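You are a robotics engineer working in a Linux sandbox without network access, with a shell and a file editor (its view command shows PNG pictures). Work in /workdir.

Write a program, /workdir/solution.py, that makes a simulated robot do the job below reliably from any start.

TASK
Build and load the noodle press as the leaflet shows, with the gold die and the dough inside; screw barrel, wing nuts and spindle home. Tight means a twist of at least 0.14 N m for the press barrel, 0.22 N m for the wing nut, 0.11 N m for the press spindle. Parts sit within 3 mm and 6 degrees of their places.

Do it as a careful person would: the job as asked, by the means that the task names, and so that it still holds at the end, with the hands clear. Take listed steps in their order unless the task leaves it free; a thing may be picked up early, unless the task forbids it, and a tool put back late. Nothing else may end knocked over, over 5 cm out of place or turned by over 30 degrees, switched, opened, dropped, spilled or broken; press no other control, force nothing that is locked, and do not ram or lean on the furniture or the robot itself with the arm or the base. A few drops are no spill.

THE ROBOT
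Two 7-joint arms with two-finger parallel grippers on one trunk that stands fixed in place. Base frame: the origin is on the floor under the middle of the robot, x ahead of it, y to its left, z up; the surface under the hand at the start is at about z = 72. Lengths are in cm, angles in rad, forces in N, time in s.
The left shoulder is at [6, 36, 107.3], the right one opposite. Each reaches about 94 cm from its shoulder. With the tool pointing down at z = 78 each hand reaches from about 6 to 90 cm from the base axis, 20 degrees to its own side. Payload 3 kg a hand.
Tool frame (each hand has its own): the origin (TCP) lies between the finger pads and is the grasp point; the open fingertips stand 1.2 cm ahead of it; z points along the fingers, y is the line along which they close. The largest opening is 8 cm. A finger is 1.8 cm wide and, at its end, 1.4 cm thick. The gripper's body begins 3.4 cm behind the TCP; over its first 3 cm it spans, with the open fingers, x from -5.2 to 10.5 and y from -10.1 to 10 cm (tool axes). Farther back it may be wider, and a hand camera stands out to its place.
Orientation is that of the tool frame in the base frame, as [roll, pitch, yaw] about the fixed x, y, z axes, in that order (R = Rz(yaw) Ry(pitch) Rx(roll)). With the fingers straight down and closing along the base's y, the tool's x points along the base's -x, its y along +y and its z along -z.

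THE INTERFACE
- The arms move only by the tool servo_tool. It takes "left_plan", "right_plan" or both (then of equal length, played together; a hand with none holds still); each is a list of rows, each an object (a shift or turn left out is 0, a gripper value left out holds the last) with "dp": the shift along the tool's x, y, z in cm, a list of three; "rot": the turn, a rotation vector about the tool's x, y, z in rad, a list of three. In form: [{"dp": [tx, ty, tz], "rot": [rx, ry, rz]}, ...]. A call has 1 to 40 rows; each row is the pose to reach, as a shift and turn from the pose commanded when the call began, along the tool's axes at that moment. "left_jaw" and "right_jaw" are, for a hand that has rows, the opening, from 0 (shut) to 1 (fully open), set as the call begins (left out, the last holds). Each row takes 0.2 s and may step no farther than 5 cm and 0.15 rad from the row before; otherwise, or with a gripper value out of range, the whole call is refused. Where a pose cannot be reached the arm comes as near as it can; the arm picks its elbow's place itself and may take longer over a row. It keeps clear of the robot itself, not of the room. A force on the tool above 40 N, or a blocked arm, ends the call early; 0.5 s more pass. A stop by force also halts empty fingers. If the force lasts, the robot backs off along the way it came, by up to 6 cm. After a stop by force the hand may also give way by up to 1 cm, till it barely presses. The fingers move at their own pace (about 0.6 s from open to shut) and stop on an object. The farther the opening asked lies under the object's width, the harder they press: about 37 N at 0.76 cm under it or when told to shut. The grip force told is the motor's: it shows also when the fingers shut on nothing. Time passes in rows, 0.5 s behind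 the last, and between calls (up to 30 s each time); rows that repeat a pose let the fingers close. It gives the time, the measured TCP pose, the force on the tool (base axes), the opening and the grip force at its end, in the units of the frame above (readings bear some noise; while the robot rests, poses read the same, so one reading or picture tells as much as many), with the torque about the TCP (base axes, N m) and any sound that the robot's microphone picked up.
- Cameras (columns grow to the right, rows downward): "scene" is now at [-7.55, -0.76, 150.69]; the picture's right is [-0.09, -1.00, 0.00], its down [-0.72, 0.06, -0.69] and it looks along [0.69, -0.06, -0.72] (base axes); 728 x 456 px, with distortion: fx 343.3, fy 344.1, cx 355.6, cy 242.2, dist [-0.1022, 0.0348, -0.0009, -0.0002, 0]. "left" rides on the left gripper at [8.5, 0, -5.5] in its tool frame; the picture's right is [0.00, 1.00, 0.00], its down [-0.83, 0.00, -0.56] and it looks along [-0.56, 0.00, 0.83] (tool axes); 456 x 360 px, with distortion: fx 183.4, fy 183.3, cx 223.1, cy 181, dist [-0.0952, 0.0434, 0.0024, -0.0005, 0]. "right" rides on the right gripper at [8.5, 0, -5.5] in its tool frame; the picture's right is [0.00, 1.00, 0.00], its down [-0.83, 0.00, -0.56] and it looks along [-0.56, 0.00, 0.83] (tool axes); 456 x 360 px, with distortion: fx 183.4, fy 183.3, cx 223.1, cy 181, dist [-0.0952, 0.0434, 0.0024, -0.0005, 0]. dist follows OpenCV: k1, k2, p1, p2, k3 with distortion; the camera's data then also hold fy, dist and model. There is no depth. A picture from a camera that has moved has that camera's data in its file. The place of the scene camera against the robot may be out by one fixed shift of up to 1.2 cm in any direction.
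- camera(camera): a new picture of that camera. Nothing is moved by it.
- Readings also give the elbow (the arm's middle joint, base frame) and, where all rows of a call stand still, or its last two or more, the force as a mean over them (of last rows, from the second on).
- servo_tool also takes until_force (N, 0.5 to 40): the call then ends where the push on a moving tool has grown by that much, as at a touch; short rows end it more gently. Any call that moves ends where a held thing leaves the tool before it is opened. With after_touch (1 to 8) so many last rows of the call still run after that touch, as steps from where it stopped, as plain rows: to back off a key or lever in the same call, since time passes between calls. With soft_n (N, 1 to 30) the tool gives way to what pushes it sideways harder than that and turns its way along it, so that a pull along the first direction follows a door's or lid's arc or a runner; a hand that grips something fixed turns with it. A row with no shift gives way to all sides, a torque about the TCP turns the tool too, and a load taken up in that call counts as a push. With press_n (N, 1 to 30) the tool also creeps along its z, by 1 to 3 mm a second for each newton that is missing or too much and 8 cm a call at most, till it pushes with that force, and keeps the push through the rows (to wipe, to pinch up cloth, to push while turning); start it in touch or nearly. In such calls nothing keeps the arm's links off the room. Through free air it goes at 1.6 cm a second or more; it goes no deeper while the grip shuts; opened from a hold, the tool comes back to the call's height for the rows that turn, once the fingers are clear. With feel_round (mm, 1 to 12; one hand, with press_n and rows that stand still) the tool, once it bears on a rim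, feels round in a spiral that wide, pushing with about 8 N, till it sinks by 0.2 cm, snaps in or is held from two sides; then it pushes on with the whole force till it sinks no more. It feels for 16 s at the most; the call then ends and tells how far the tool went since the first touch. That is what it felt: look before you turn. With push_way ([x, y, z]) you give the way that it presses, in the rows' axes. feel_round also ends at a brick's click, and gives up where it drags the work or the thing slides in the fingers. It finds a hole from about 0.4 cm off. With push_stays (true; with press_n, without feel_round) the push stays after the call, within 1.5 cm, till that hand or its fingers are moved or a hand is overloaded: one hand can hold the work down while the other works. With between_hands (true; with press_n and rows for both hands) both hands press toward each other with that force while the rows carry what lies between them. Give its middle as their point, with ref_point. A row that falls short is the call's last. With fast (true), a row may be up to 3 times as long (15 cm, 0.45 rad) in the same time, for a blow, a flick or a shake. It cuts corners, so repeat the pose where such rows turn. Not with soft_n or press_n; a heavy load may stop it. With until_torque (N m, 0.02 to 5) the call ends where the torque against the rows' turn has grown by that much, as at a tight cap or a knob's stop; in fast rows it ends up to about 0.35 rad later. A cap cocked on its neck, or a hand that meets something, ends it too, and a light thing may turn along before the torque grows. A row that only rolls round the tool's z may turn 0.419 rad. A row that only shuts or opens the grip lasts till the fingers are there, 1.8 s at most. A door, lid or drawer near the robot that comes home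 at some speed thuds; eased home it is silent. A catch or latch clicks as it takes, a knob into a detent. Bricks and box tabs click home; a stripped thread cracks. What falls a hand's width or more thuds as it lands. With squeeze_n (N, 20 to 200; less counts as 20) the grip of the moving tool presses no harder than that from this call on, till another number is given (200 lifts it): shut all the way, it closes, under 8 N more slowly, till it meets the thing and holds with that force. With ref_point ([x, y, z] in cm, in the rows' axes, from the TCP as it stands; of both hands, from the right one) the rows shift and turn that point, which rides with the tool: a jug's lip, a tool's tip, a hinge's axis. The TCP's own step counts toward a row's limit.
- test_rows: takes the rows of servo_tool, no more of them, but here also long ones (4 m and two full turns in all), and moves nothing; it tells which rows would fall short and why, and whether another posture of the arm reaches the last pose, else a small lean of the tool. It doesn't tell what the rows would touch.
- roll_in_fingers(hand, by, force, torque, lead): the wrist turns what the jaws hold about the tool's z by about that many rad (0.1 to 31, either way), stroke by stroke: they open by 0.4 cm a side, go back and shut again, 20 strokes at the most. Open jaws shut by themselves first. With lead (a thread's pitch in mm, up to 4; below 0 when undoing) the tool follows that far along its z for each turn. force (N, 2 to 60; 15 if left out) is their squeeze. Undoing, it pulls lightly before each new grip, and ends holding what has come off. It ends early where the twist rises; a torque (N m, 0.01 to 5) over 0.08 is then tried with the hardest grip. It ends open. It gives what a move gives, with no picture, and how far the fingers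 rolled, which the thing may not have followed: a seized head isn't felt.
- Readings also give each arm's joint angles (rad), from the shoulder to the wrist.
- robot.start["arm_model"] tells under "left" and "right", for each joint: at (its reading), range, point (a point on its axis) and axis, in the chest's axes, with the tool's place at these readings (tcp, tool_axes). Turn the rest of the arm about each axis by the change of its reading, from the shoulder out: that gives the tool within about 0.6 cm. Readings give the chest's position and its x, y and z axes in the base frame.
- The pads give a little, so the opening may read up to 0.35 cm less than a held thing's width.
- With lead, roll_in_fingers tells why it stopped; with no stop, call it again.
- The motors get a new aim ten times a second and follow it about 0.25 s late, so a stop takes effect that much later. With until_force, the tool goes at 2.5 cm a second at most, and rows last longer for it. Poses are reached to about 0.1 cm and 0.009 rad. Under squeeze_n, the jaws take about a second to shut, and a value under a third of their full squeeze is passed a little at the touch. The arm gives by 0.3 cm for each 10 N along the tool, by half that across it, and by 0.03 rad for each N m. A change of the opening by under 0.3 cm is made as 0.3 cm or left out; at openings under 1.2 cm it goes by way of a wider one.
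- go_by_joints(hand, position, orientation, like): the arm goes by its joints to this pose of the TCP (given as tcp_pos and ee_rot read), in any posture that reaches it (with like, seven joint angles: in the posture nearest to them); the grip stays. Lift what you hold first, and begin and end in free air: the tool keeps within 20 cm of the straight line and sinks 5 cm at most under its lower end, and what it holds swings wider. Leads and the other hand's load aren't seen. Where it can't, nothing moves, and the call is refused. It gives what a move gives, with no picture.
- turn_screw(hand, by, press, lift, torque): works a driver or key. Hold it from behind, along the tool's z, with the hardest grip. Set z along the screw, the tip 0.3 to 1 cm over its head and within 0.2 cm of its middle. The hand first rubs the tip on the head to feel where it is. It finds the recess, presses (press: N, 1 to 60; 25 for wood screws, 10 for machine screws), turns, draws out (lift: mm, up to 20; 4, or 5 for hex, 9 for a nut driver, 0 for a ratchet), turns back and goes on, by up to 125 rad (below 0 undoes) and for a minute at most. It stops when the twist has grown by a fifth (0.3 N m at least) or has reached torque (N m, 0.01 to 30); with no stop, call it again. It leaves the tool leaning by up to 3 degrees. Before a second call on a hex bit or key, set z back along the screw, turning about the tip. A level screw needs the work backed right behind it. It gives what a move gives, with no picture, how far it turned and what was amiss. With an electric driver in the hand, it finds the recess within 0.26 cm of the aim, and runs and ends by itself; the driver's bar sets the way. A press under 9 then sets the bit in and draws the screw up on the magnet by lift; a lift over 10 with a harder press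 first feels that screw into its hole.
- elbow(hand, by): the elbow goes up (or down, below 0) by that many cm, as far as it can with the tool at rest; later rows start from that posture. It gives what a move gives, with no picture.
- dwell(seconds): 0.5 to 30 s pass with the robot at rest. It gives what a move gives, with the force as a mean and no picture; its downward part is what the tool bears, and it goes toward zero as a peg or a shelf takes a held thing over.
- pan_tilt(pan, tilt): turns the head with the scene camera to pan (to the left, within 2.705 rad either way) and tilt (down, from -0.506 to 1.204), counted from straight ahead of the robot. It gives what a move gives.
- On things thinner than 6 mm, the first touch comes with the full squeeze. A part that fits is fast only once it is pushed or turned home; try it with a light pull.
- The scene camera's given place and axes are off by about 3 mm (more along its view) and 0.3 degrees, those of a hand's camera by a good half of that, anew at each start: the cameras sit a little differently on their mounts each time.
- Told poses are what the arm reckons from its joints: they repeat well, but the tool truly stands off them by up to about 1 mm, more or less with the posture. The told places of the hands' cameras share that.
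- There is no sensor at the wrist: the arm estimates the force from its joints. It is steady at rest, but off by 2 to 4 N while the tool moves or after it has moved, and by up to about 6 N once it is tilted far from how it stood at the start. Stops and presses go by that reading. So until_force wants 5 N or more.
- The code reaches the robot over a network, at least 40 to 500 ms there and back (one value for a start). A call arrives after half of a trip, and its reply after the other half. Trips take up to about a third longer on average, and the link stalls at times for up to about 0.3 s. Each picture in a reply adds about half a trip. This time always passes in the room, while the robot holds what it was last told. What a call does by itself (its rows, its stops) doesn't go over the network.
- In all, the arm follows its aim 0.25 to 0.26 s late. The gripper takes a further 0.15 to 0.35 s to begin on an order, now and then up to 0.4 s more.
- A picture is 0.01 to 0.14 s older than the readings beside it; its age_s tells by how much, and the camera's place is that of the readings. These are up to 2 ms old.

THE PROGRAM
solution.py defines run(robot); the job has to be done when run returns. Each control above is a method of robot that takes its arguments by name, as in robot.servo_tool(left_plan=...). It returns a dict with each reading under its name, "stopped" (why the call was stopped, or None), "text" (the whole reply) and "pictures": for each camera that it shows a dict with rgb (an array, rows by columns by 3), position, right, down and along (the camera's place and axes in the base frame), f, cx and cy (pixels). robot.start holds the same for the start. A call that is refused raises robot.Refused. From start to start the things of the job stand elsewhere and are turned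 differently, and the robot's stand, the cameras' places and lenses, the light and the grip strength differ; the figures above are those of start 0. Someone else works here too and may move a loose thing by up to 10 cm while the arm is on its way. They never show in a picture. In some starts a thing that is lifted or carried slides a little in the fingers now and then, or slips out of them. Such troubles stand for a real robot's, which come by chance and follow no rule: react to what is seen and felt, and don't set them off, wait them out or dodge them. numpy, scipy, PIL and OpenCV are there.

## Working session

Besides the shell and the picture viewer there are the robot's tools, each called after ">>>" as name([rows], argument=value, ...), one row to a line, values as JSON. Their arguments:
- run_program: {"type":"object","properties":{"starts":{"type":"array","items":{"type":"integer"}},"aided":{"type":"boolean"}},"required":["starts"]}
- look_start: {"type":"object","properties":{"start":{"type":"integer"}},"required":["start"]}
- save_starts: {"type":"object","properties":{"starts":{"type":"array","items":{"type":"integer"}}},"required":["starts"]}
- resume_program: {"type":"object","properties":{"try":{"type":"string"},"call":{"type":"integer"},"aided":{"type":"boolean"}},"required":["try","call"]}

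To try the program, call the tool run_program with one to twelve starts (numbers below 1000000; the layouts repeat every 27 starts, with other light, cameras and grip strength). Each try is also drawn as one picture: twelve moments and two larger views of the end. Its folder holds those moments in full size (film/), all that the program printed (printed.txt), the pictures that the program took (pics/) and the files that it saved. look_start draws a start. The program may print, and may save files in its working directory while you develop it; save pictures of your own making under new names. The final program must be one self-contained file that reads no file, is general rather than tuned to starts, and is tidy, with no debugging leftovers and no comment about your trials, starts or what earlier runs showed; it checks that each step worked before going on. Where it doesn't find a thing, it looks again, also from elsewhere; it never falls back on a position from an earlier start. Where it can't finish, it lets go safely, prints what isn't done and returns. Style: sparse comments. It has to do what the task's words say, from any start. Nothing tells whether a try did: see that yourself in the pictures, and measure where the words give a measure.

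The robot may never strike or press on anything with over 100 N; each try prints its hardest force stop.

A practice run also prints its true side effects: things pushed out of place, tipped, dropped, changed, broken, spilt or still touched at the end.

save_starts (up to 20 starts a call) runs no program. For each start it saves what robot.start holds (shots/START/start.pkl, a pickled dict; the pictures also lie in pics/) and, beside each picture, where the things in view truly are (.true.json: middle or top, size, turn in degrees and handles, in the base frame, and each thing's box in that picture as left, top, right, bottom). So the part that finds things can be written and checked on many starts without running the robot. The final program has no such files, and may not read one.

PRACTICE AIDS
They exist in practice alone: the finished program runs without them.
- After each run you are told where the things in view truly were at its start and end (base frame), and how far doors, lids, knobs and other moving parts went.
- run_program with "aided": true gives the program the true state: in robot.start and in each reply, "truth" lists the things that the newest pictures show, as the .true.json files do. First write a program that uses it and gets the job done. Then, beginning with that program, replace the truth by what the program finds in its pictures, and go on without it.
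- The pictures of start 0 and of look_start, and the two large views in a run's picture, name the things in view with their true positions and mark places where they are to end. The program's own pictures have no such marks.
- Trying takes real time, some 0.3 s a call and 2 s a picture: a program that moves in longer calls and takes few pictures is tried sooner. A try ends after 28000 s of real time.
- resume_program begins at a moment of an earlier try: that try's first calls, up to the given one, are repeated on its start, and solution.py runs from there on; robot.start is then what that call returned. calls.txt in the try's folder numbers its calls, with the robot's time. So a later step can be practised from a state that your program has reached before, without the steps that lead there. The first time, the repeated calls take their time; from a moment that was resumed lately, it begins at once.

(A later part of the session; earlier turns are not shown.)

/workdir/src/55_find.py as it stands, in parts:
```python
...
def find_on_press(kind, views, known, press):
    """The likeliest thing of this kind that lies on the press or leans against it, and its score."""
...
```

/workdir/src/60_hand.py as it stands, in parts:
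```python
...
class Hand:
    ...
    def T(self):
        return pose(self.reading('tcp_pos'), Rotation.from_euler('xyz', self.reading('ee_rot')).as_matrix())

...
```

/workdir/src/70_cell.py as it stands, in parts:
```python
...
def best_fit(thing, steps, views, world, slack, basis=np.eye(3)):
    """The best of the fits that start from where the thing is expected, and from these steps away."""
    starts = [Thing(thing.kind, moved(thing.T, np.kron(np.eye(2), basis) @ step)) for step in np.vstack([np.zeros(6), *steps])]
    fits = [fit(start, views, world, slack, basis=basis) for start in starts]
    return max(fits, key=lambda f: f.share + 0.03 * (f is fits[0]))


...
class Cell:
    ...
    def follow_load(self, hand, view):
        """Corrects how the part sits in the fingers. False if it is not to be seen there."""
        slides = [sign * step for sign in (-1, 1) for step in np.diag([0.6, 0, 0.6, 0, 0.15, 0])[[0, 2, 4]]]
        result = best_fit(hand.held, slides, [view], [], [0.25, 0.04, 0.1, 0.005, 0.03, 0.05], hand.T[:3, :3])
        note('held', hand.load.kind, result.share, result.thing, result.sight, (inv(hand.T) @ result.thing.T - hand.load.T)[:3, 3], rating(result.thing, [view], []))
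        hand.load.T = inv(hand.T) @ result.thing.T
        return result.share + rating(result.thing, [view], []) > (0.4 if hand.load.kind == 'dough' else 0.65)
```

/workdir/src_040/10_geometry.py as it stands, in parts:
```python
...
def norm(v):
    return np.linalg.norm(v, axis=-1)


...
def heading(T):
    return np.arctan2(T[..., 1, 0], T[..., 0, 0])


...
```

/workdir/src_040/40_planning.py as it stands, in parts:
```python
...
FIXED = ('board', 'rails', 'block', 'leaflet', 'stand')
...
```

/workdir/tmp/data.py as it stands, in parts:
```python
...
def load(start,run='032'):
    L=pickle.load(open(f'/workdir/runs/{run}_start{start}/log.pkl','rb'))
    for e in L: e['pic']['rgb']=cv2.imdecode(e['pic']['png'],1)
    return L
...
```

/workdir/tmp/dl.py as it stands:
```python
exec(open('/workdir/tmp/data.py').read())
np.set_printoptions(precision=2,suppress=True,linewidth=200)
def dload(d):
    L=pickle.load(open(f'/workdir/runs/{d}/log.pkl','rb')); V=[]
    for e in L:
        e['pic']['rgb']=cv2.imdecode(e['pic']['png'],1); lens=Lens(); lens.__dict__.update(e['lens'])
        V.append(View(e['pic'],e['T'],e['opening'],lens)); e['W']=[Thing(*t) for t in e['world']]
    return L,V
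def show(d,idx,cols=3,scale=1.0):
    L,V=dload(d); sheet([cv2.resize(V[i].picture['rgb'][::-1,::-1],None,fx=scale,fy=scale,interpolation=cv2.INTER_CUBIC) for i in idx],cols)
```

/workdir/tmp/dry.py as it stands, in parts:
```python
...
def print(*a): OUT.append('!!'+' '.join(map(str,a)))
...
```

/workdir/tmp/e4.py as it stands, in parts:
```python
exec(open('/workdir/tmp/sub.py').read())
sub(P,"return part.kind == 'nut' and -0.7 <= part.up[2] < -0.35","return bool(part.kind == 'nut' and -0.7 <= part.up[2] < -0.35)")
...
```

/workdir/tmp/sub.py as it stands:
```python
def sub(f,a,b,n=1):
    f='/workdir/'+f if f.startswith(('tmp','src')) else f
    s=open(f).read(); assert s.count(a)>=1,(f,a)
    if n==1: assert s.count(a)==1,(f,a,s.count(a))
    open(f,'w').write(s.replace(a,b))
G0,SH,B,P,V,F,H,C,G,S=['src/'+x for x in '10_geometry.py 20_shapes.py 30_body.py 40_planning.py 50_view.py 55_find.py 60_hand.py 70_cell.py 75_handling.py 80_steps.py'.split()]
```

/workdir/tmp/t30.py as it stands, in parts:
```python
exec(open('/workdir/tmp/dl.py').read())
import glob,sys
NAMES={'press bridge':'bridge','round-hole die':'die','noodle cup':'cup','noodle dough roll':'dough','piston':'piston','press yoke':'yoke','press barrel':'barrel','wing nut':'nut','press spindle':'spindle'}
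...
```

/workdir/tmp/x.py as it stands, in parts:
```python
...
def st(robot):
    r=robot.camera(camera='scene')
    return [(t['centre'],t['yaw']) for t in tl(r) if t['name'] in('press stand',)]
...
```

```bash
cd /workdir; sed -i 's/import glob,sys/import glob,sys,os/' tmp/t30.py; python3 tmp/t30.py > tmp/t30.txt 2>&1; wc -l tmp/t30.txt; python3 - <<'E'
import re,collections,numpy as np
rows=collections.defaultdict(list)
for l in open('/workdir/tmp/t30.txt'):
    p=[x.strip() for x in l.split('|')]
    if len(p)<8: print(l); continue
    tt=int(p[3][6:]); pr=int(p[4][7:]); f=[[float(x) for x in re.findall(r'[\d.]+',q)] for q in p[5:8]]
    rows[p[2]].append((p[0],p[1],tt,pr,f))
for k,R in rows.items():
    print(k,len(R),'mean tilt err',[round(np.mean([abs(r[4][j][1]-r[2]) for r in R]),1) for j in range(3)],'pos',[round(np.mean([r[4][j][2] for r in R]),2) for j in range(3)])
    for r in R:
        if r[2]>3 or max(r[4][2][0],r[4][1][0])-r[4][0][0]>0.04: print('   ',r)
E
```

```text
246 tmp/t30.txt
cup 28 mean tilt err [np.float64(0.2), np.float64(0.3), np.float64(0.3)] pos [np.float64(0.16), np.float64(0.14), np.float64(0.15)]
    ('040_start16', '13', 2, 0, [[0.39, 0.0, 0.48], [0.51, 2.0, 0.16], [0.51, 2.0, 0.16]])
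die 25 mean tilt err [np.float64(0.1), np.float64(1.7), np.float64(1.6)] pos [np.float64(0.12), np.float64(0.15), np.float64(0.15)]
    ('039_start1', '25', 0, 0, [[0.59, 0.0, 0.09], [0.68, 1.0, 0.07], [0.68, 1.0, 0.07]])
    ('039_start10', '34', 0, 0, [[0.56, 0.0, 0.05], [0.65, 2.0, 0.12], [0.65, 2.0, 0.12]])
    ('039_start11', '25', 0, 0, [[0.54, 0.0, 0.03], [0.61, 2.0, 0.12], [0.61, 2.0, 0.12]])
    ('039_start19', '57', 0, 0, [[0.53, 0.0, 0.11], [0.61, 1.0, 0.16], [0.61, 1.0, 0.16]])
    ('039_start2', '33', 0, 0, [[0.56, 0.0, 0.15], [0.63, 2.0, 0.15], [0.63, 2.0, 0.15]])
    ('039_start25', '18', 0, 0, [[0.47, 0.0, 0.21], [0.54, 3.0, 0.27], [0.47, 1.0, 0.18]])
    ('039_start4', '42', 0, 0, [[0.57, 0.0, 0.14], [0.66, 2.0, 0.12], [0.66, 2.0, 0.12]])
    ('040_start13', '26', 0, 0, [[0.51, 0.0, 0.11], [0.61, 2.0, 0.28], [0.61, 2.0, 0.28]])
    ('040_start16', '24', 0, 0, [[0.52, 0.0, 0.22], [0.58, 1.0, 0.22], [0.54, 1.0, 0.21]])
    ('040_start19', '23', 0, 0, [[0.52, 0.0, 0.15], [0.6, 3.0, 0.3], [0.6, 3.0, 0.3]])
    ('040_start22', '25', 0, 0, [[0.57, 0.0, 0.1], [0.62, 2.0, 0.11], [0.62, 2.0, 0.11]])
    ('040_start23', '20', 0, 0, [[0.57, 0.0, 0.14], [0.67, 2.0, 0.21], [0.67, 2.0, 0.21]])
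    ('040_start24', '59', 0, 0, [[0.47, 0.0, 0.07], [0.54, 2.0, 0.08], [0.54, 2.0, 0.08]])
    ('040_start26', '29', 0, 0, [[0.52, 0.0, 0.05], [0.59, 2.0, 0.07], [0.59, 2.0, 0.07]])
    ('040_start7', '47', 0, 0, [[0.54, 0.0, 0.04], [0.62, 2.0, 0.05], [0.62, 2.0, 0.05]])
    ('040_start8', '49', 0, 0, [[0.6, 0.0, 0.09], [0.64, 2.0, 0.1], [0.64, 2.0, 0.1]])
barrel 24 mean tilt err [np.float64(0.2), np.float64(0.4), np.float64(0.4)] pos [np.float64(0.1), np.float64(0.1), np.float64(0.1)]
dough 65 mean tilt err [np.float64(8.2), np.float64(9.0), np.float64(10.7)] pos [np.float64(0.95), np.float64(0.95), np.float64(0.94)]
    ('039_start1', '36', 0, 8, [[0.53, 8.0, 0.24], [0.58, 6.0, 0.29], [0.54, 7.0, 0.26]])
    ('039_start1', '57', 0, 0, [[0.59, 0.0, 0.17], [0.65, 4.0, 0.16], [0.65, 4.0, 0.16]])
    ('039_start1', '58', 5, 0, [[0.64, 0.0, 0.11], [0.65, 0.0, 0.11], [0.65, 0.0, 0.11]])
    ('039_start10', '48', 5, 0, [[0.45, 0.0, 0.13], [0.47, 1.0, 0.14], [0.47, 1.0, 0.14]])
    ('039_start11', '34', 2, 0, [[0.45, 1.0, 0.26], [0.51, 3.0, 0.25], [0.51, 3.0, 0.25]])
    ('039_start16', '37', 1, 1, [[0.35, 1.0, 0.38], [0.36, 3.0, 0.37], [0.4, 10.0, 0.29]])
    ('039_start16', '41', 1, 1, [[0.44, 1.0, 0.32], [0.44, 1.0, 0.32], [0.49, 9.0, 0.25]])
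    ('039_start16', '42', 10, 0, [[0.52, 0.0, 0.28], [0.52, 0.0, 0.27], [0.52, 0.0, 0.27]])
    ('039_start16', '43', 10, 0, [[0.53, 0.0, 0.27], [0.53, 1.0, 0.26], [0.53, 1.0, 0.26]])
    ('039_start17', '38', 0, 0, [[0.13, 0.0, 23.31], [0.12, 1.0, 23.29], [0.19, 7.0, 23.33]])
    ('039_start17', '55', 10, 0, [[0.53, 0.0, 0.33], [0.53, 0.0, 0.34], [0.53, 0.0, 0.34]])
    ('039_start19', '65', 0, 0, [[0.43, 0.0, 0.24], [0.47, 2.0, 0.2], [0.5, 7.0, 0.22]])
    ('039_start19', '66', 7, 0, [[0.55, 0.0, 0.2], [0.57, 1.0, 0.21], [0.57, 1.0, 0.21]])
    ('039_start2', '43', 13, 13, [[0.44, 13.0, 0.36], [0.5, 14.0, 0.32], [0.5, 14.0, 0.32]])
    ('039_start21', '47', 0, 0, [[0.45, 0.0, 0.4], [0.52, 4.0, 0.32], [0.56, 6.0, 0.35]])
    ('039_start21', '48', 6, 0, [[0.6, 0.0, 0.3], [0.62, 0.0, 0.3], [0.62, 0.0, 0.3]])
    ('039_start25', '27', 90, 90, [[0.32, 90.0, 0.23], [0.34, 88.0, 0.14], [0.48, 98.0, 0.52]])
    ('039_start25', '31', 7, 0, [[0.48, 0.0, 0.09], [0.49, 0.0, 0.1], [0.61, 12.0, 0.18]])
    ('039_start25', '32', 5, 0, [[0.55, 0.0, 0.21], [0.57, 1.0, 0.21], [0.57, 1.0, 0.21]])
    ('039_start33', '29', 0, 0, [[0.46, 0.0, 0.27], [0.48, 3.0, 0.22], [0.54, 9.0, 0.23]])
    ('039_start33', '30', 9, 0, [[0.52, 0.0, 0.14], [0.52, 0.0, 0.14], [0.52, 0.0, 0.14]])
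    ('039_start4', '51', 0, 0, [[0.52, 0.0, 0.27], [0.56, 4.0, 0.24], [0.56, 4.0, 0.24]])
    ('039_start8', '41', 1, 0, [[0.54, 0.0, 0.12], [0.63, 4.0, 0.1], [0.63, 4.0, 0.1]])
    ('040_start13', '34', 0, 0, [[0.45, 0.0, 0.2], [0.45, 1.0, 0.2], [0.55, 9.0, 0.16]])
    ('040_start13', '35', 9, 0, [[0.57, 0.0, 0.14], [0.56, 1.0, 0.16], [0.56, 1.0, 0.16]])
    ('040_start16', '35', 0, 0, [[0.5, 0.0, 0.39], [0.55, 4.0, 0.36], [0.55, 4.0, 0.36]])
    ('040_start16', '36', 4, 0, [[0.55, 0.0, 0.31], [0.56, 1.0, 0.31], [0.56, 1.0, 0.31]])
    ('040_start19', '31', 0, 0, [[0.47, 0.0, 0.2], [0.47, 0.0, 0.2], [0.52, 7.0, 0.17]])
    ('040_start19', '32', 7, 0, [[0.51, 0.0, 0.19], [0.51, 1.0, 0.2], [0.62, 11.0, 0.15]])
    ('040_start23', '33', 3, 0, [[0.49, 0.0, 0.26], [0.53, 2.0, 0.23], [0.53, 2.0, 0.23]])
    ('040_start24', '68', 10, 0, [[0.6, 0.0, 0.25], [0.61, 1.0, 0.24], [0.61, 1.0, 0.24]])
    ('040_start25', '31', 90, 90, [[0.35, 90.0, 0.15], [0.45, 88.0, 0.14], [0.45, 88.0, 0.14]])
    ('040_start25', '34', 180, 0, [[0.44, 0.0, 0.27], [0.42, 0.0, 0.27], [0.48, 8.0, 0.32]])
    ('040_start25', '35', 172, 0, [[0.54, 0.0, 0.46], [0.55, 1.0, 0.46], [0.55, 1.0, 0.46]])
    ('040_start26', '13', 7, 5, [[0.52, 5.0, 0.36], [0.52, 5.0, 0.3], [0.52, 5.0, 0.3]])
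    ('040_start26', '39', 0, 0, [[0.59, 0.0, 0.25], [0.58, 3.0, 0.25], [0.64, 9.0, 0.2]])
    ('040_start26', '40', 9, 0, [[0.55, 0.0, 0.15], [0.55, 0.0, 0.15], [0.55, 0.0, 0.15]])
    ('040_start3', '36', 0, 0, [[0.44, 0.0, 0.17], [0.43, 2.0, 0.1], [0.5, 8.0, 0.21]])
    ('040_start3', '37', 8, 0, [[0.55, 0.0, 0.27], [0.55, 1.0, 0.27], [0.55, 1.0, 0.27]])
    ('040_start5', '45', 0, 0, [[0.52, 0.0, 0.25], [0.53, 3.0, 0.25], [0.56, 7.0, 0.19]])
    ('040_start5', '46', 7, 0, [[0.57, 0.0, 0.22], [0.6, 2.0, 0.24], [0.6, 2.0, 0.24]])
    ('040_start7', '55', 0, 0, [[0.52, 0.0, 0.2], [0.52, 1.0, 0.21], [0.56, 7.0, 0.2]])
    ('040_start7', '56', 7, 0, [[0.53, 0.0, 0.11], [0.55, 1.0, 0.12], [0.55, 1.0, 0.12]])
    ('040_start8', '57', 0, 0, [[0.41, 0.0, 0.3], [0.45, 3.0, 0.25], [0.49, 10.0, 0.25]])
    ('040_start8', '58', 10, 0, [[0.54, 0.0, 0.3], [0.55, 0.0, 0.29], [0.55, 0.0, 0.29]])
piston 35 mean tilt err [np.float64(2.3), np.float64(3.2), np.float64(5.7)] pos [np.float64(0.17), np.float64(0.18), np.float64(0.17)]
    ('039_start1', '62', 0, 0, [[0.57, 0.0, 0.07], [0.61, 3.0, 0.09], [0.65, 9.0, 0.09]])
    ('039_start1', '63', 9, 0, [[0.6, 0.0, 0.16], [0.6, 0.0, 0.17], [0.6, 0.0, 0.17]])
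    ('039_start10', '52', 0, 0, [[0.49, 0.0, 0.09], [0.54, 2.0, 0.15], [0.59, 9.0, 0.15]])
    ('039_start10', '53', 8, 0, [[0.56, 0.0, 0.2], [0.57, 0.0, 0.21], [0.57, 0.0, 0.21]])
    ('039_start17', '59', 0, 0, [[0.49, 0.0, 0.23], [0.6, 3.0, 0.23], [0.63, 8.0, 0.22]])
    ('039_start17', '60', 8, 0, [[0.61, 1.0, 0.32], [0.6, 1.0, 0.32], [0.6, 1.0, 0.32]])
    ('039_start21', '56', 0, 1, [[0.48, 0.0, 0.11], [0.53, 2.0, 0.14], [0.56, 8.0, 0.12]])
    ('039_start21', '57', 8, 1, [[0.55, 0.0, 0.18], [0.55, 1.0, 0.18], [0.55, 1.0, 0.18]])
    ('039_start25', '38', 0, 0, [[0.44, 0.0, 0.23], [0.47, 2.0, 0.3], [0.54, 8.0, 0.27]])
    ('039_start33', '34', 1, 0, [[0.41, 0.0, 0.03], [0.49, 3.0, 0.11], [0.52, 9.0, 0.1]])
    ('039_start33', '35', 9, 0, [[0.52, 0.0, 0.16], [0.52, 1.0, 0.16], [0.52, 1.0, 0.16]])
    ('039_start4', '57', 0, 0, [[0.44, 0.0, 0.09], [0.5, 3.0, 0.1], [0.56, 9.0, 0.08]])
    ('039_start8', '45', 0, 0, [[0.45, 0.0, 0.08], [0.43, 1.0, 0.1], [0.55, 10.0, 0.12]])
    ('039_start8', '46', 9, 0, [[0.48, 0.0, 0.22], [0.49, 1.0, 0.23], [0.49, 1.0, 0.23]])
    ('040_start19', '37', 0, 0, [[0.47, 0.0, 0.11], [0.52, 2.0, 0.15], [0.52, 2.0, 0.15]])
    ('040_start22', '41', 0, 0, [[0.44, 0.0, 0.13], [0.52, 2.0, 0.16], [0.57, 8.0, 0.15]])
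    ('040_start22', '42', 8, 0, [[0.53, 0.0, 0.18], [0.53, 0.0, 0.19], [0.53, 0.0, 0.19]])
    ('040_start24', '72', 0, 0, [[0.49, 0.0, 0.14], [0.53, 2.0, 0.16], [0.53, 2.0, 0.16]])
    ('040_start3', '43', 0, 0, [[0.4, 0.0, 0.08], [0.46, 2.0, 0.12], [0.52, 9.0, 0.13]])
    ('040_start3', '44', 8, 0, [[0.57, 0.0, 0.19], [0.57, 0.0, 0.2], [0.57, 0.0, 0.2]])
    ('040_start7', '62', 1, 0, [[0.41, 0.0, 0.14], [0.47, 3.0, 0.18], [0.42, 8.0, 0.3]])
    ('040_start7', '63', 3, 0, [[0.47, 0.0, 0.22], [0.49, 1.0, 0.23], [0.52, 8.0, 0.19]])
    ('040_start8', '62', 0, 0, [[0.41, 0.0, 0.6], [0.49, 3.0, 0.53], [0.48, 9.0, 0.16]])
    ('040_start8', '64', 4, 0, [[0.49, 0.0, 0.39], [0.48, 1.0, 0.38], [0.48, 1.0, 0.38]])
nut 39 mean tilt err [np.float64(0.3), np.float64(0.8), np.float64(0.8)] pos [np.float64(0.16), np.float64(0.16), np.float64(0.17)]
    ('039_start25', '53', 1, 0, [[0.58, 0.0, 0.27], [0.62, 1.0, 0.27], [0.62, 1.0, 0.27]])
spindle 30 mean tilt err [np.float64(1.0), np.float64(1.1), np.float64(1.2)] pos [np.float64(0.2), np.float64(0.17), np.float64(0.17)]
    ('039_start2', '78', 16, 0, [[0.29, 1.0, 0.88], [0.39, 5.0, 0.6], [0.47, 11.0, 0.36]])
    ('039_start33', '64', 3, 0, [[0.55, 0.0, 0.1], [0.61, 2.0, 0.13], [0.61, 2.0, 0.13]])
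    ('040_start13', '67', 3, 0, [[0.48, 1.0, 0.2], [0.54, 3.0, 0.11], [0.58, 4.0, 0.17]])
```

```bash
cd /workdir; cat > tmp/e5.py <<'E'
exec(open('/workdir/tmp/sub.py').read())
sub(C,'''        slides = [sign * step for sign in (-1, 1) for step in np.diag([0.6, 0, 0.6, 0, 0.15, 0])[[0, 2, 4]]]
        result = best_fit(hand.held, slides, [view], [], [0.25, 0.04, 0.1, 0.005, 0.03, 0.05], hand.T[:3, :3])
''','''        may_tilt = hand.load.kind not in ('die', 'dough', 'piston')  # too little of these shows to tell their tilt
        steps = np.diag([0.6, 0, 0.6, 0, 0.15, 0])[[0, 2, 4][:2 + may_tilt]]
        result = best_fit(hand.held, [steps, -steps], [view], [], [0.25, 0.04, 0.1, 0.005, 0.03 * may_tilt, 0.05], hand.T[:3, :3])
''')
E
python3 tmp/e5.py; cat tmp/lib.py | head -20; cat tmp/dry.py; cat tmp/dryall.sh; grep -v "stroke\|more screw\|survey\|again\|out of reach\|elbow" runs/040_start7/log.txt | tail -60
```

```text
import glob,json,sys,pickle
for _f in sorted(glob.glob('/workdir/src/[0-8]*.py')):
    exec(compile(open(_f).read(),_f,'exec'))
NAMES={'press bridge':'bridge','round-hole die':'die','ribbon die':'ribbon die','noodle cup':'cup','noodle dough roll':'dough','piston':'piston','press yoke':'yoke','press barrel':'barrel','wing nut':'nut','press spindle':'spindle','press stand':'stand','noodle press kit board':'board'}
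def truth_of(s):
    out=[]
    for f in glob.glob(f'/workdir/shots/{s}/pics/000_*.true.json'):
        T=json.load(open(f)); T=T['things'] if isinstance(T,dict) else T
        for t in T:
            if t['name'] in NAMES and not any(o['name']==t['name'] and np.allclose(o['centre'],t['centre'],atol=0.3) for o in out): out.append(t)
    return out
def from_truth(L,y0=None):
    st=[t for t in L if t['name']=='noodle press kit board']
    y0=st[0]['centre'][1] if st else -3.0 if y0 is None else y0
    q=spin(-np.pi/2)[:3,:3]
    W=[Thing('board',pose([73,y0,72.6],q)),Thing('rails',pose([78,y0+21.5,72.6],q)),Thing('block',pose([82.5,y0-26,72.6],q))]
    if not any(t['name']=='press stand' for t in L): W.append(Thing('stand',pose([77.5,y0,72.6],q)))
    for t in L:
        if 'leaflet' in t['name']: W.append(Thing('leaflet',pose([*t['centre'][:2],72],turn(Z*np.radians(t['yaw'])))@pose([0,-9.65,0])))
        k=NAMES.get(t['name'])
# kinematic dry run of the whole logic on true layouts
import sys,time,traceback
exec(open('/workdir/tmp/data.py').read())
np.set_printoptions(precision=1,suppress=True,linewidth=200)
OUT=[]
def fmt(T): return '(%.0f,%.0f)'%(T[0,3],T[1,3])
def note(tag,kind,value,thing=None,*more):
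    if tag=='move': OUT.append('%s%s:%s%.0f%s'%(kind,fmt(thing.T),more[0][0],value,'' if more[2] is False else '>(%.0f,%.0f)'%tuple(more[2][:2])))
    if tag=='shift': OUT.append('SHIFT%s'%more[-1][:2])
    if tag=='sweep': OUT.append('[%.1f]'%(value-more[0]))
class Refused(Exception): pass
class Fake:
    Refused=Refused
    def __init__(s):
        s.T={'left':tool([57.5,18.6,104.2],0.),'right':tool([55,-26,104.3],0.)}; s.o={'left':8,'right':8}; s.t=0; s.tw=0; s.roll={h:posture(h,s.T[h])[1] for h in s.T}; s.start=s.reply(); s.tw=0
    def reply(s):
        r=dict(stopped=None,time=s.t)
        for h,T in s.T.items():
            r.update({h+'_tcp_pos':T[:3,3].copy(),h+'_ee_rot':Rotation.from_matrix(T[:3,:3]).as_euler('xyz'),h+'_opening':s.o[h],h+'_grasp_force':20,h+'_contact_force':[0,0,0],h+'_ft_torque':[0,0,s.tw],h+'_joint angles':[0]*6+[float(posture(h,T)[1])]})
        return r
    def servo_tool(s,**k):
        for h in s.T:
            if h+'_plan' in k:
                rows=k[h+'_plan']; assert 1<=len(rows)<=40,len(rows)
                P=pose([r['dp'] for r in rows],turn(np.array([r['rot'] for r in rows]))); Q=np.concatenate([np.eye(4)[None],P]); d=inv(Q[:-1])@Q[1:]
                w=rotvec(d); only=(norm(d[:,:3,3])<1e-6)&(norm(w[:,:2])<1e-6)
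                if (norm(d[:,:3,3])>5).any() or (norm(w)>np.where(only,0.419,0.15)).any(): OUT.append('REFUSED %.2f %.2f'%(norm(d[:,:3,3]).max(),norm(w).max()))
                sp=posture(h,s.T[h]@P)[0].min()
                if sp<-0.6: OUT.append('reach%.1f'%sp)
                s.tw=1.0*(len(rows)==1 and abs(rows[0]['rot'][2]-0.03)<1e-6)
                s.T[h]=s.T[h]@P[-1]; s.t+=0.8+0.2*len(rows)
                if h+'_jaw' in k: s.o[h]=8*k[h+'_jaw'] or WIDTH[0]
        return s.reply()
WIDTH=[1]
def drag_nearer(cell,bar):
    pl=plan_drag(bar,cell.obstacles(bar)); OUT.append('DRAG %s'%(pl and (pl[0],pl[1][0,:3,3],pl[1][0,:3,2],pl[1][-5,:3,3],pl[1][-1,:3,3]),))
    if not pl: return False
    h=cell.hands[pl[0]]; h.go(shifted(pl[1][0],4*Z),0); h.line(pl[1][0]); h.play(pl[1]); h.rise(5)
    hole=min(carry(bar.T,np.array([[-7,0,0],[7,0,0.]])),key=lambda p:norm(p-pl[1][0,:3,3])); piv=bar.p-(hole-bar.p)*.6
    for d in np.diff(pl[1][:,:3,3],axis=0): hole=hole+d; piv=hole+unit(across(piv-hole,Z))*11.2
    c=hole+(piv-hole)*7/11.2; bar.T=pose([*c[:2],72.6])@spin(np.arctan2(*(hole-piv)[1::-1])); OUT.append('%s %.0f'%(bar.p,np.degrees(heading(bar.T)))); return True
_routes=routes; _route=Hand.route; import os
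def route(s,goal,world,jaw=None):
    t0=time.time(); r=_route(s,goal,world,jaw)
    if s.load and os.environ.get('R') and len(r)>4:
        p=np.vstack([s.p,r[:,:3,3]]); c=[0]+[i for i in range(1,len(p)) if norm(p[i]-p[i-1])<1e-6 and (i==1 or norm(p[i-1]-p[i-2])>1e-6)]+[len(p)-1]
        OUT.append('\n    <%s n%d %.1fs>'%(' '.join('%.0f,%.0f,%.0f'%tuple(p[i]) for i in c),len(r),time.time()-t0))
    return r
Hand.route=route
_grip=grip
def pinch_dough(hand): hand.set_jaw(2.78)
def grip(cell,part,grasp): WIDTH[0]=grasp.hold.width; return _grip(cell,part,grasp)
Hand.look=lambda s:None
Cell.locate=lambda s,part,views,within:(part,1)
Cell.follow_stand=lambda *a,**k:1
rating=lambda *a:1
class FV:
    def __init__(s,h): s.eye=carry(h.T,CAMERA[None])[0]
Hand.look=lambda s:FV(s)
Cell.follow_load=lambda *a:1
sits_right=lambda *a:True
fit=lambda t,*a,**k:Fit(t,1,100)
def survey(s):
    if s.stand: raise SystemError('survey')
    s.overview_=[h.go(aimed(np.array([*LOOKOUTS[h.name][-1][:2],105]),0,.33),8) for h in sorted(s.hands.values(),key=lambda h:h.name)]
    s.fixed=[t for t in W if t.kind in FIXED[:4]]; s.stand=[t for t in W if t.kind=='stand'][0]; s.home=s.stand.T.copy(); s.loose=[t for t in W if t.kind not in FIXED]; C[0]=s
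Cell.survey=survey
_print=print
def print(*a): OUT.append('!!'+' '.join(map(str,a)))
C=[None]
def layout(s):
    L=[]
    for f in glob.glob(f'/workdir/shots/{s}/pics/000_*.true.json'):
        T=json.load(open(f)); L.append(dict(truth=T['things'] if isinstance(T,dict) else T))
    for f in glob.glob(f'/workdir/runs/03[012]_start{s+27}/log.pkl'): L+=pickle.load(open(f,'rb'))[:8]
    L=all_truth(L); exec(open('/workdir/tmp/truthcell.py').read(),globals())
    return from_truth(L)
if __name__=='__main__':
  for s in (map(int,sys.argv[1:]) if sys.argv[1:] else range(27)):
    W=layout(s); OUT.clear(); t0=time.time(); r=Fake()
    try: run(r)
    except Exception as e: OUT.append('EXC '+traceback.format_exc()[-500:] if not isinstance(e,SystemError) else 'needs survey')
    _print(s,'y0 %.0f'%C[0].home[1,3],'off',(C[0].stand.p-C[0].home[:3,3])[:2],'%.0fdeg'%np.degrees(heading(C[0].stand.T)-heading(C[0].home)),'%.0fs cpu %.0fs'%(r.t,time.time()-t0),' '.join(OUT),flush=True)
cd /workdir; export OMP_NUM_THREADS=1 OPENBLAS_NUM_THREADS=1
python3 tmp/dry.py 0 2 4 6 8 10 12 14 16 18 20 22 24 26 > tmp/p1.txt 2>&1 &
python3 tmp/dry.py 1 3 5 7 9 11 13 15 17 19 21 25 > tmp/p2.txt 2>&1; wait
== yoke at call 485
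 947 #502 v138 board board 0.96 [72.87 -8.07 72.6 ] t0 ERR [-0.13 -0.07 -1.1 ] t0
 947 #502 v138 stand stand 0.53 [ 77.01 -10.3   72.6 ] t0 y-87.9 ERR [-0.09  0.  ] t0 y-88 1260.96
 983 #510 v140 closely yoke 0.00
 989 #515 v142 closely yoke 0.00
 992 #519 v144 closely yoke 0.06 [82.53 -8.93 74.42] t0 y-105.8 ERR [  7.03   1.17 -13.48] t9 y79
!! yoke: the yoke was not found
1011 #538 v152 board board 0.97 [72.87 -8.06 72.6 ] t0 ERR [-0.13 -0.06 -1.1 ] t0
1011 #538 v152 stand stand 0.54 [ 77.  -10.3  72.6] t0 y-87.8 ERR [-0.1  0. ] t0 y-88 1260.68
1047 #546 v154 closely yoke 0.00
1053 #550 v156 closely yoke 0.00
1062 #556 v158 closely yoke 0.00
== yoke at call 556
1079 #573 v166 board board 0.96 [72.86 -8.08 72.6 ] t0 ERR [-0.14 -0.08 -1.1 ] t0
1079 #573 v166 stand stand 0.53 [ 76.99 -10.3   72.59] t0 y-87.9 ERR [-0.11  0.  ] t0 y-88 1260.70
1111 #581 v168 closely yoke 0.00
1117 #587 v170 closely yoke 0.00
1121 #592 v172 closely yoke 0.07 [82.84 -8.57 74.3 ] t0 y-113.5 ERR [  7.34   1.53 -13.6 ] t9 y79
!! yoke: the yoke was not found
== yoke at call 593
1143 #610 v180 board board 0.97 [72.86 -8.07 72.6 ] t0 ERR [-0.14 -0.07 -1.1 ] t0
1143 #610 v180 stand stand 0.53 [ 77.  -10.3  72.6] t0 y-87.9 ERR [-0.1 -0. ] t0 y-88 1260.92
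1173 #618 v182 closely yoke 0.00
1180 #624 v184 closely yoke 0.00
1184 #629 v186 closely yoke -0.07 [ 80.71 -11.42  73.98] t0 y-86.7 ERR [  5.21  -1.32 -13.92] t9 y79
!! yoke: the yoke was not found
== yoke at call 630
1205 #648 v194 board board 0.97 [72.86 -8.06 72.6 ] t0 ERR [-0.14 -0.06 -1.1 ] t0
1205 #648 v194 stand stand 0.53 [ 77.  -10.3  72.6] t0 y-88.0 ERR [-0.1  0. ] t0 y-88 1262.19
1235 #655 v196 closely yoke 0.00
1242 #661 v198 closely yoke 0.00
1245 #665 v200 closely yoke -0.04 [ 80.54 -11.42  74.11] t0 y-86.1 ERR [  5.04  -1.32 -13.79] t9 y79
!! yoke: the yoke was not found
== yoke at call 666
1263 #683 v208 board board 0.96 [72.85 -8.08 72.6 ] t0 ERR [-0.15 -0.08 -1.1 ] t0
1263 #683 v208 stand stand 0.53 [ 76.99 -10.31  72.61] t0 y-87.9 ERR [-0.11 -0.01] t0 y-88 1263.78
1296 #691 v210 closely yoke 0.00
1303 #697 v212 closely yoke 0.00
1314 #703 v214 closely yoke 0.44 [94.48 41.66 73.26] t0 y15.9 ERR [ 18.98  51.76 -14.64] t9 y79
!! yoke: the yoke was not found
1337 #723 v222 board board 0.97 [72.85 -8.06 72.6 ] t0 ERR [-0.15 -0.06 -1.1 ] t0
1337 #723 v222 stand stand 0.53 [ 76.99 -10.3   72.61] t0 y-88.0 ERR [-0.11 -0.  ] t0 y-88 1269.51
1365 #728 v224 closely yoke 0.00
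1371 #733 v226 closely yoke 0.00
1382 #739 v228 closely yoke 0.43 [94.55 41.55 73.2 ] t0 y16.2 ERR [ 19.05  51.65 -14.7 ] t9 y79
== yoke at call 739
1400 #757 v236 board board 0.97 [72.86 -8.06 72.6 ] t0 ERR [-0.14 -0.06 -1.1 ] t0
1400 #757 v236 stand stand 0.52 [ 76.99 -10.3   72.61] t0 y-87.9 ERR [-0.11 -0.  ] t0 y-88 1264.07
1428 #763 v238 closely yoke 0.00
1439 #770 v240 closely yoke 0.26 [91.65 40.41 72.79] t0 y-29.7 ERR [ 16.15  50.51 -15.11] t9 y79
1451 #775 v242 closely yoke 0.00
!! yoke: the yoke was not found
== yoke at call 776
1469 #793 v250 board board 0.97 [72.86 -8.08 72.6 ] t0 ERR [-0.14 -0.08 -1.1 ] t0
1469 #793 v250 stand stand 0.53 [ 77.   -10.32  72.61] t0 y-87.9 ERR [-0.1  -0.02] t0 y-88 1262.76
1505 #801 v252 closely yoke 0.00
1517 #807 v254 closely yoke 0.44 [94.54 41.6  73.17] t0 y15.3 ERR [ 19.04  51.7  -14.73] t9 y79
1530 #814 v256 closely yoke 0.00
!! yoke: the yoke was not found
!! Not done: yoke, nut, nut, spindle
```

```bash
cd /workdir; grep -v "stroke\|more screw\|survey\|again\|out of reach\|elbow" runs/040_start7/log.txt | awk '/== piston/{p=1} p{print; if(++n>45) exit}'; cat > tmp/t31.py <<'E'
exec(open('/workdir/tmp/dl.py').read())
import time
L,V=dload('040_start7')
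for idx in ([71],[72,73],[71,72,73],[74,75,76,77,78,79,80,81]):
    W=[t for t in L[idx[-1]]['W'] if t.kind!='yoke']; press=[t for t in W if t.kind=='stand']; press+=[t for t in W if t.kind in('cup','bridge','die','barrel','dough','piston')]
    t0=time.time(); th,sc=find_on_press('yoke',[V[i] for i in idx],W,press)
    print(idx,sc,th.p,np.degrees(np.arccos(th.T[2,2])),np.degrees(heading(th.T)),'%.1fs'%(time.time()-t0),[(t['centre'],t['tilt'],t['yaw']) for t in L[idx[-1]]['truth'] if 'yoke' in t['name']])
E
python3 tmp/t31.py
```

```text
== piston at call 273
 530 #275 v58 look piston 0.85 [ 56.49 -19.76  73.79] t11 ERR [-0.11 -0.06 -0.01] t14
 532 #277 v59 both piston 0.87 [ 56.44 -19.75  73.93] t13 ERR [-0.16 -0.05  0.13] t14 0.87 0.92
 532 #277 v59 move piston 1.16 [ 56.44 -19.75  73.93] t13 right hold((0, 0, 0), 1.68, 'seat') [ 62.91 -19.61  75.55]
 538 #280 v59 grip piston 1.68 26.10 [-0.01 -0.03  0.01]
 547 #287 v60 look piston 0.92 [ 62.85 -19.6   74.1 ] t0 ERR [-0.15  0.    0.  ] t0
 549 #289 v61 both piston 0.91 [ 62.88 -19.63  74.1 ] t0 ERR [-0.12 -0.03  0.  ] t0 0.91 0.90
 549 #289 v61 move piston 2.25 [ 62.88 -19.63  74.1 ] t0 right hold((0, 0, 0), 1.68, 'seat') False
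 556 #292 v61 grip piston 1.69 25.90 [ 0.11  0.03 -0.01]
 560 #295 v62 held piston 0.47 [ 76.61 -10.73  89.04] t3 ERR [ 0.11 -0.13 -0.06] t1 62.62 [-0.22 -0.03  0.55] 0.90
 560 #295 v62 stand stand 0.67 [ 76.45 -10.66  72.64] t0 y-91.0 ERR [-0.15 -0.06] t0 y-91 219.75
 561 #297 v63 held piston 0.52 [ 76.42 -10.59  89.48] t8 ERR [ 0.12 -0.09 -0.12] t3 61.73 [ 0.06  0.   -0.01] 0.88
 561 #297 v63 stand stand 0.66 [ 76.43 -10.61  72.63] t0 y-91.0 ERR [-0.17 -0.01] t0 y-91 226.58
 565 #299 v63 lower piston 0.26 [ 76.44 -10.63  86.16] t0 [3.8, -0.9, 4.8]
 568 #302 v64 stand stand 0.65 [ 76.45 -10.65  72.58] t0 y-91.1 ERR [-0.15 -0.05] t0 y-91 227.95
 568 #302 v64 seated piston 0.56 [ 76.4  -10.55  85.98] t1 ERR [-0.1  -0.05 -0.22] t10 [-0.05  0.1   0.08]
== yoke at call 302
 572 #305 v65 look yoke 1.07 [65.33  4.09 73.11] t0 y-78.8 ERR [ 0.03 -0.01 -0.09] t0 y101
 574 #307 v66 both yoke 1.05 [65.34  4.12 73.18] t0 y-78.8 ERR [ 0.04  0.02 -0.02] t0 y101 1.06 1.04
 574 #307 v66 move yoke 0.10 [65.34  4.12 73.18] t0 y-78.8 right hold((0, 0, 0), 3.0, 'seat') False
 582 #310 v66 grip yoke 2.99 26.30 [0.01 0.   0.03]
   > stop: stopped in row 6 (right hand): the held thing left the tool; the commanded pose is now the measured one
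   > ['heard: thud']
!! yoke: the yoke slipped in the fingers
 587 #315 v67 lost yoke 1.06 [65.47  4.2  73.12] t0 y-78.5 ERR [ 0.07  0.   -0.08] t0 y102 [np.float64(1.0631874133113868), np.float64(0.9629596840941045), np.float64(0.963132587907357)]
== yoke at call 315
 589 #317 v68 look yoke 1.08 [65.47  4.25 73.15] t0 y-78.5 ERR [ 0.07  0.05 -0.05] t0 y102
 592 #319 v69 both yoke 1.06 [65.44  4.25 73.17] t0 y-78.5 ERR [ 0.04  0.05 -0.03] t0 y102 1.07 1.04
 592 #319 v69 move yoke 0.02 [65.44  4.25 73.17] t0 y-78.5 right hold((0, 0, 0), 3.0, 'seat') False
 599 #322 v69 grip yoke 2.99 26.40 [-0.06 -0.03  0.02]
 604 #325 v70 held yoke 0.85 [ 76.5  -10.61  93.55] t0 y-91.2 ERR [-0.   -0.01  0.05] t0 y89 95.46 [ 0.01 -0.04 -0.04] 0.95
 604 #325 v70 stand stand 0.39 [ 76.45 -10.68  72.6 ] t0 y-92.5 ERR [-0.65 -0.38] t0 y-88 22.95
 608 #329 v70 lower yoke 2.71 [ 76.5  -10.66  91.51] t0 y-92.4 [2.1, 1.4, 1.8]
 615 #330 v70 felt yoke 1.84 [ 76.6  -10.17  90.64] t4 y-92.6 [0.14 0.57 1.84] [3.0, 2.0, 0.1]
 616 #331 v70 lower yoke 1.82 [ 76.61 -10.16  90.62] t3 y-92.6 [1.8, -0.5, 1.9]
 637 #332 v70 felt yoke -0.50 [ 76.01 -10.26  88.3 ] t4 y-97.0 [-0.59 -0.1  -0.5 ] [2.7, 0.8, 2.5]
 639 #335 v71 stand stand 0.78 [ 77.13 -10.3   72.65] t0 y-87.9 ERR [0.03 0.  ] t0 y-88 110.25
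 639 #335 v71 seated yoke 0.32 [ 76.82 -10.42  88.65] t3 y-88.9 ERR [ 0.82 -0.22  0.65] t8 y83 [-0.32 -0.12 -0.15]
 644 #339 v73 stand stand 0.66 [ 77.12 -10.3   72.61] t0 y-88.0 ERR [0.02 0.  ] t0 y-88 144.83
 644 #339 v73 seated yoke 0.35 [ 76.84 -10.52  89.03] t1 y-88.6 ERR [ 0.84 -0.32  1.03] t8 y83 [-0.28 -0.23  0.23]
 644 #340 v74 lost yoke 0.62 [69.92 -9.55 74.52] t0 y-93.6 ERR [ -6.08   0.65 -13.48] t8 y83 [np.float64(0.623993967389104), np.float64(0.5649271136896087), np.float64(0.5754263857253274)]
!! yoke: the yoke is not in its place
== yoke at call 341
   > stop: stopped in row 2 (right hand): the force on the tool passed its limit at 51 N (the readings are from after the stop); the commanded pose is now the measured one
!! yoke: the arm was stopped: stopped in row 2 (right hand): the force on the tool passed its limit at 51 N (the readings are from after the stop); the commanded pose is now the measured one
 675 #362 v82 board board 0.96 [72.86 -8.08 72.6 ] t0 ERR [-0.14 -0.08 -1.1 ] t0
[71] 1.0262596147107759 [ 76.02 -10.14  87.99] 7.134322586631966 -96.91880107592148 8.8s [([76.0, -10.2, 88.0], 8, 83.0)]
[72, 73] 0.8047673128009607 [76.23 -7.97 88.04] 9.220727627543276 -96.92128997748662 33.3s [([76.0, -10.2, 88.0], 8, 83.0)]
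[71, 72, 73] 0.7912885667894911 [76.25 -7.94 88.11] 9.217522048645835 -96.97967323359197 56.2s [([76.0, -10.2, 88.0], 8, 83.0)]
[74, 75, 76, 77, 78, 79, 80, 81] 0.9092894662097238 [ 75.5  -10.1   87.79] 8.896454113118082 -101.05253366978224 49.9s [([75.5, -10.1, 87.9], 9, 79.0)]
```

```bash
cd /workdir; cat > tmp/t32.py <<'E'
exec(open('/workdir/tmp/dl.py').read())
import time
NEXT={'cup':['bridge'],'bridge':['die'],'die':['barrel'],'barrel':['dough'],'dough':['piston'],'piston':['yoke'],'yoke':['nut'],'nut':['nut','spindle']}
for d in sys.argv[1:]:
  L,V=dload(d); nn=0
  for i,e in enumerate(L):
    s=[n for n in e['notes'] if n[0]=='seated']
    if not s: continue
    kind=s[0][1]; W=e['W']; st=[t for t in W if t.kind=='stand'][0]
    press=[st]+[t for t in W if t.kind not in FIXED and norm((t.p-st.p)[:2])<7.5 and (t.p[2]>79 or t.kind=='cup')]
    nn+=kind=='nut'
    out=[]
    for k in NEXT.get(kind,[]):
        if kind=='nut' and (k=='nut')!=(nn==1): continue
        t0=time.time(); th,sc=find_on_press(k,[V[i]],W,press); out.append('false %s %.2f %s %.0fs'%(k,sc,th.p-st.p,time.time()-t0))
    me=press[-1]
    if kind not in('dough',):
        th,sc=find_on_press(kind,[V[i]],[t for t in W if t is not me],press[:-1]); out.append('true %s %.2f err %s t%.0f'%(kind,sc,th.p-me.p,np.degrees(np.arccos(th.T[2,2]))))
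    print(d,i,*out,sep=' | ',flush=True)
E
export OMP_NUM_THREADS=1 OPENBLAS_NUM_THREADS=1; (python3 tmp/t32.py 040_start13 040_start3 > tmp/o1.txt 2>&1 & python3 tmp/t32.py 040_start22 040_start26 > tmp/o2.txt 2>&1; wait); cat tmp/o1.txt tmp/o2.txt
```

```text
040_start13 | 11 | false bridge 0.13 [-1.48 -3.74 13.07] 3s | true cup 0.92 err [-0.14  0.1   0.14] t1
040_start13 | 21 | false die 0.11 [ 3.99 10.49  6.07] 0s | true bridge 0.83 err [ 0.03 -0.01 -0.04] t1
040_start13 | 27 | false barrel 0.70 [2.07 4.43 3.33] 1s | true die 0.94 err [-0.3  -0.49  0.48] t19
040_start13 | 31 | false dough 0.21 [ 2.5   4.93 14.25] 1s | true barrel 0.40 err [0.03 0.22 1.2 ] t90
040_start13 | 40 | false yoke 0.16 [ 0.17  9.29 19.53] 5s | true piston 0.71 err [ 0.66 -0.47 -0.28] t128
040_start13 | 49 | false nut 0.49 [ 2.97 -4.97  2.95] 2s | true yoke 1.02 err [ 0.03  0.04 -0.04] t0
040_start13 | 55 | false nut 0.42 [-1.35  8.39  3.  ] 2s | true nut 0.34 err [  1.07  -2.15 -14.85] t90
040_start13 | 63 | false spindle 0.14 [ 0.69 -0.23  3.03] 1s | true nut 0.52 err [  4.97  14.09 -14.65] t59
040_start13 | 71 | true spindle 0.27 err [  3.43  -8.77 -15.04] t71
040_start3 | 11 | false bridge 0.15 [ 2.28 -5.43 11.29] 4s | true cup 0.93 err [ 0.12  0.01 -0.11] t1
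040_start3 | 22 | false die 0.19 [3.84 9.98 5.75] 1s | true bridge 0.85 err [ 0.02 -0.02 -0.18] t1
040_start3 | 26 | false barrel 0.67 [ 2.47 -4.64  3.51] 1s | true die 0.84 err [-0.44  0.66  1.05] t9
040_start3 | 32 | false dough 0.09 [-1.56  8.72 19.28] 1s | true barrel 0.79 err [-0.1  -0.01  0.08] t0
040_start3 | 33 | false dough 0.16 [ 3.14  4.46 15.23] 1s | true barrel 0.59 err [ 0.04  0.04 -0.44] t1
040_start3 | 45 | false yoke 0.19 [  2.48 -12.38  10.03] 4s | true piston 0.90 err [ 0.34 -0.08 -0.39] t135
040_start3 | 49 | false nut 0.53 [-3.78 -4.48  3.  ] 1s | true yoke 0.99 err [-0.29 -2.46 -0.04] t8
040_start3 | 59 | false nut 0.44 [2.41 7.85 3.  ] 1s | true nut 0.44 err [  1.39   0.93 -14.85] t2
040_start3 | 69 | false spindle 0.17 [0.96 0.21 3.52] 1s | true nut 0.48 err [  3.86  13.25 -13.08] t124
040_start3 | 76 | true spindle 0.37 err [  1.55 -10.24 -14.81] t87
040_start22 | 18 | false bridge 0.21 [ 1.53  3.88 11.91] 4s | true cup 0.89 err [ 0.1   0.05 -0.  ] t1
040_start22 | 22 | false die 0.16 [ 2.28 -4.84 11.76] 0s | true bridge 0.82 err [-0.02 -0.02 -0.07] t0
040_start22 | 26 | false barrel 0.60 [ 1.14 -1.73  3.  ] 1s | true die 0.49 err [ 0.35 -0.19 -1.39] t30
040_start22 | 28 | false barrel 0.54 [1.67 0.41 3.03] 1s | true die 0.12 err [ 1.59 -5.93  8.73] t9
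040_start22 | 33 | false dough 0.21 [-1.19 -3.72 19.53] 1s | true barrel 0.70 err [ 0.09  0.02 -0.01] t0
040_start22 | 43 | false yoke 0.21 [ 5.26 -2.76  7.54] 4s | true piston 0.83 err [ 0.19  0.3  -0.3 ] t132
040_start22 | 47 | false nut 0.52 [-1.49  7.83  5.2 ] 1s | true yoke 0.86 err [-0.01 -0.02 -0.11] t1
040_start22 | 55 | false nut 0.41 [1.02 7.78 3.04] 1s | true nut 0.39 err [ -2.06   0.97 -14.83] t90
040_start22 | 69 | false spindle 0.17 [-1.78 -1.21 11.55] 1s | true nut 0.39 err [ 0.79 -2.47 -4.96] t97
040_start22 | 79 | true spindle 0.49 err [-2.97  5.7  -9.41] t104
040_start26 | 20 | false bridge 0.20 [-1.73 -9.17 13.87] 3s | true cup 0.88 err [0.11 0.07 0.05] t1
040_start26 | 26 | false die 0.32 [ 2.33  3.98 12.56] 0s | true bridge 0.68 err [ 0.33  0.32 -4.7 ] t138
040_start26 | 30 | false barrel 0.64 [ 1.74 -1.48  2.86] 1s | true die 1.03 err [-0.32  0.32  0.55] t8
040_start26 | 36 | false dough 0.05 [-0.1   6.11 18.53] 1s | true barrel 0.71 err [0.03 0.08 0.05] t0
040_start26 | 47 | false yoke 0.11 [ 2.33 12.42 12.  ] 5s | true piston 0.79 err [ 0.5   0.42 -0.84] t2
040_start26 | 53 | false nut 0.49 [ 2.1  -8.79  5.4 ] 1s | true yoke 0.61 err [ 0.28 -1.99  1.2 ] t11
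```

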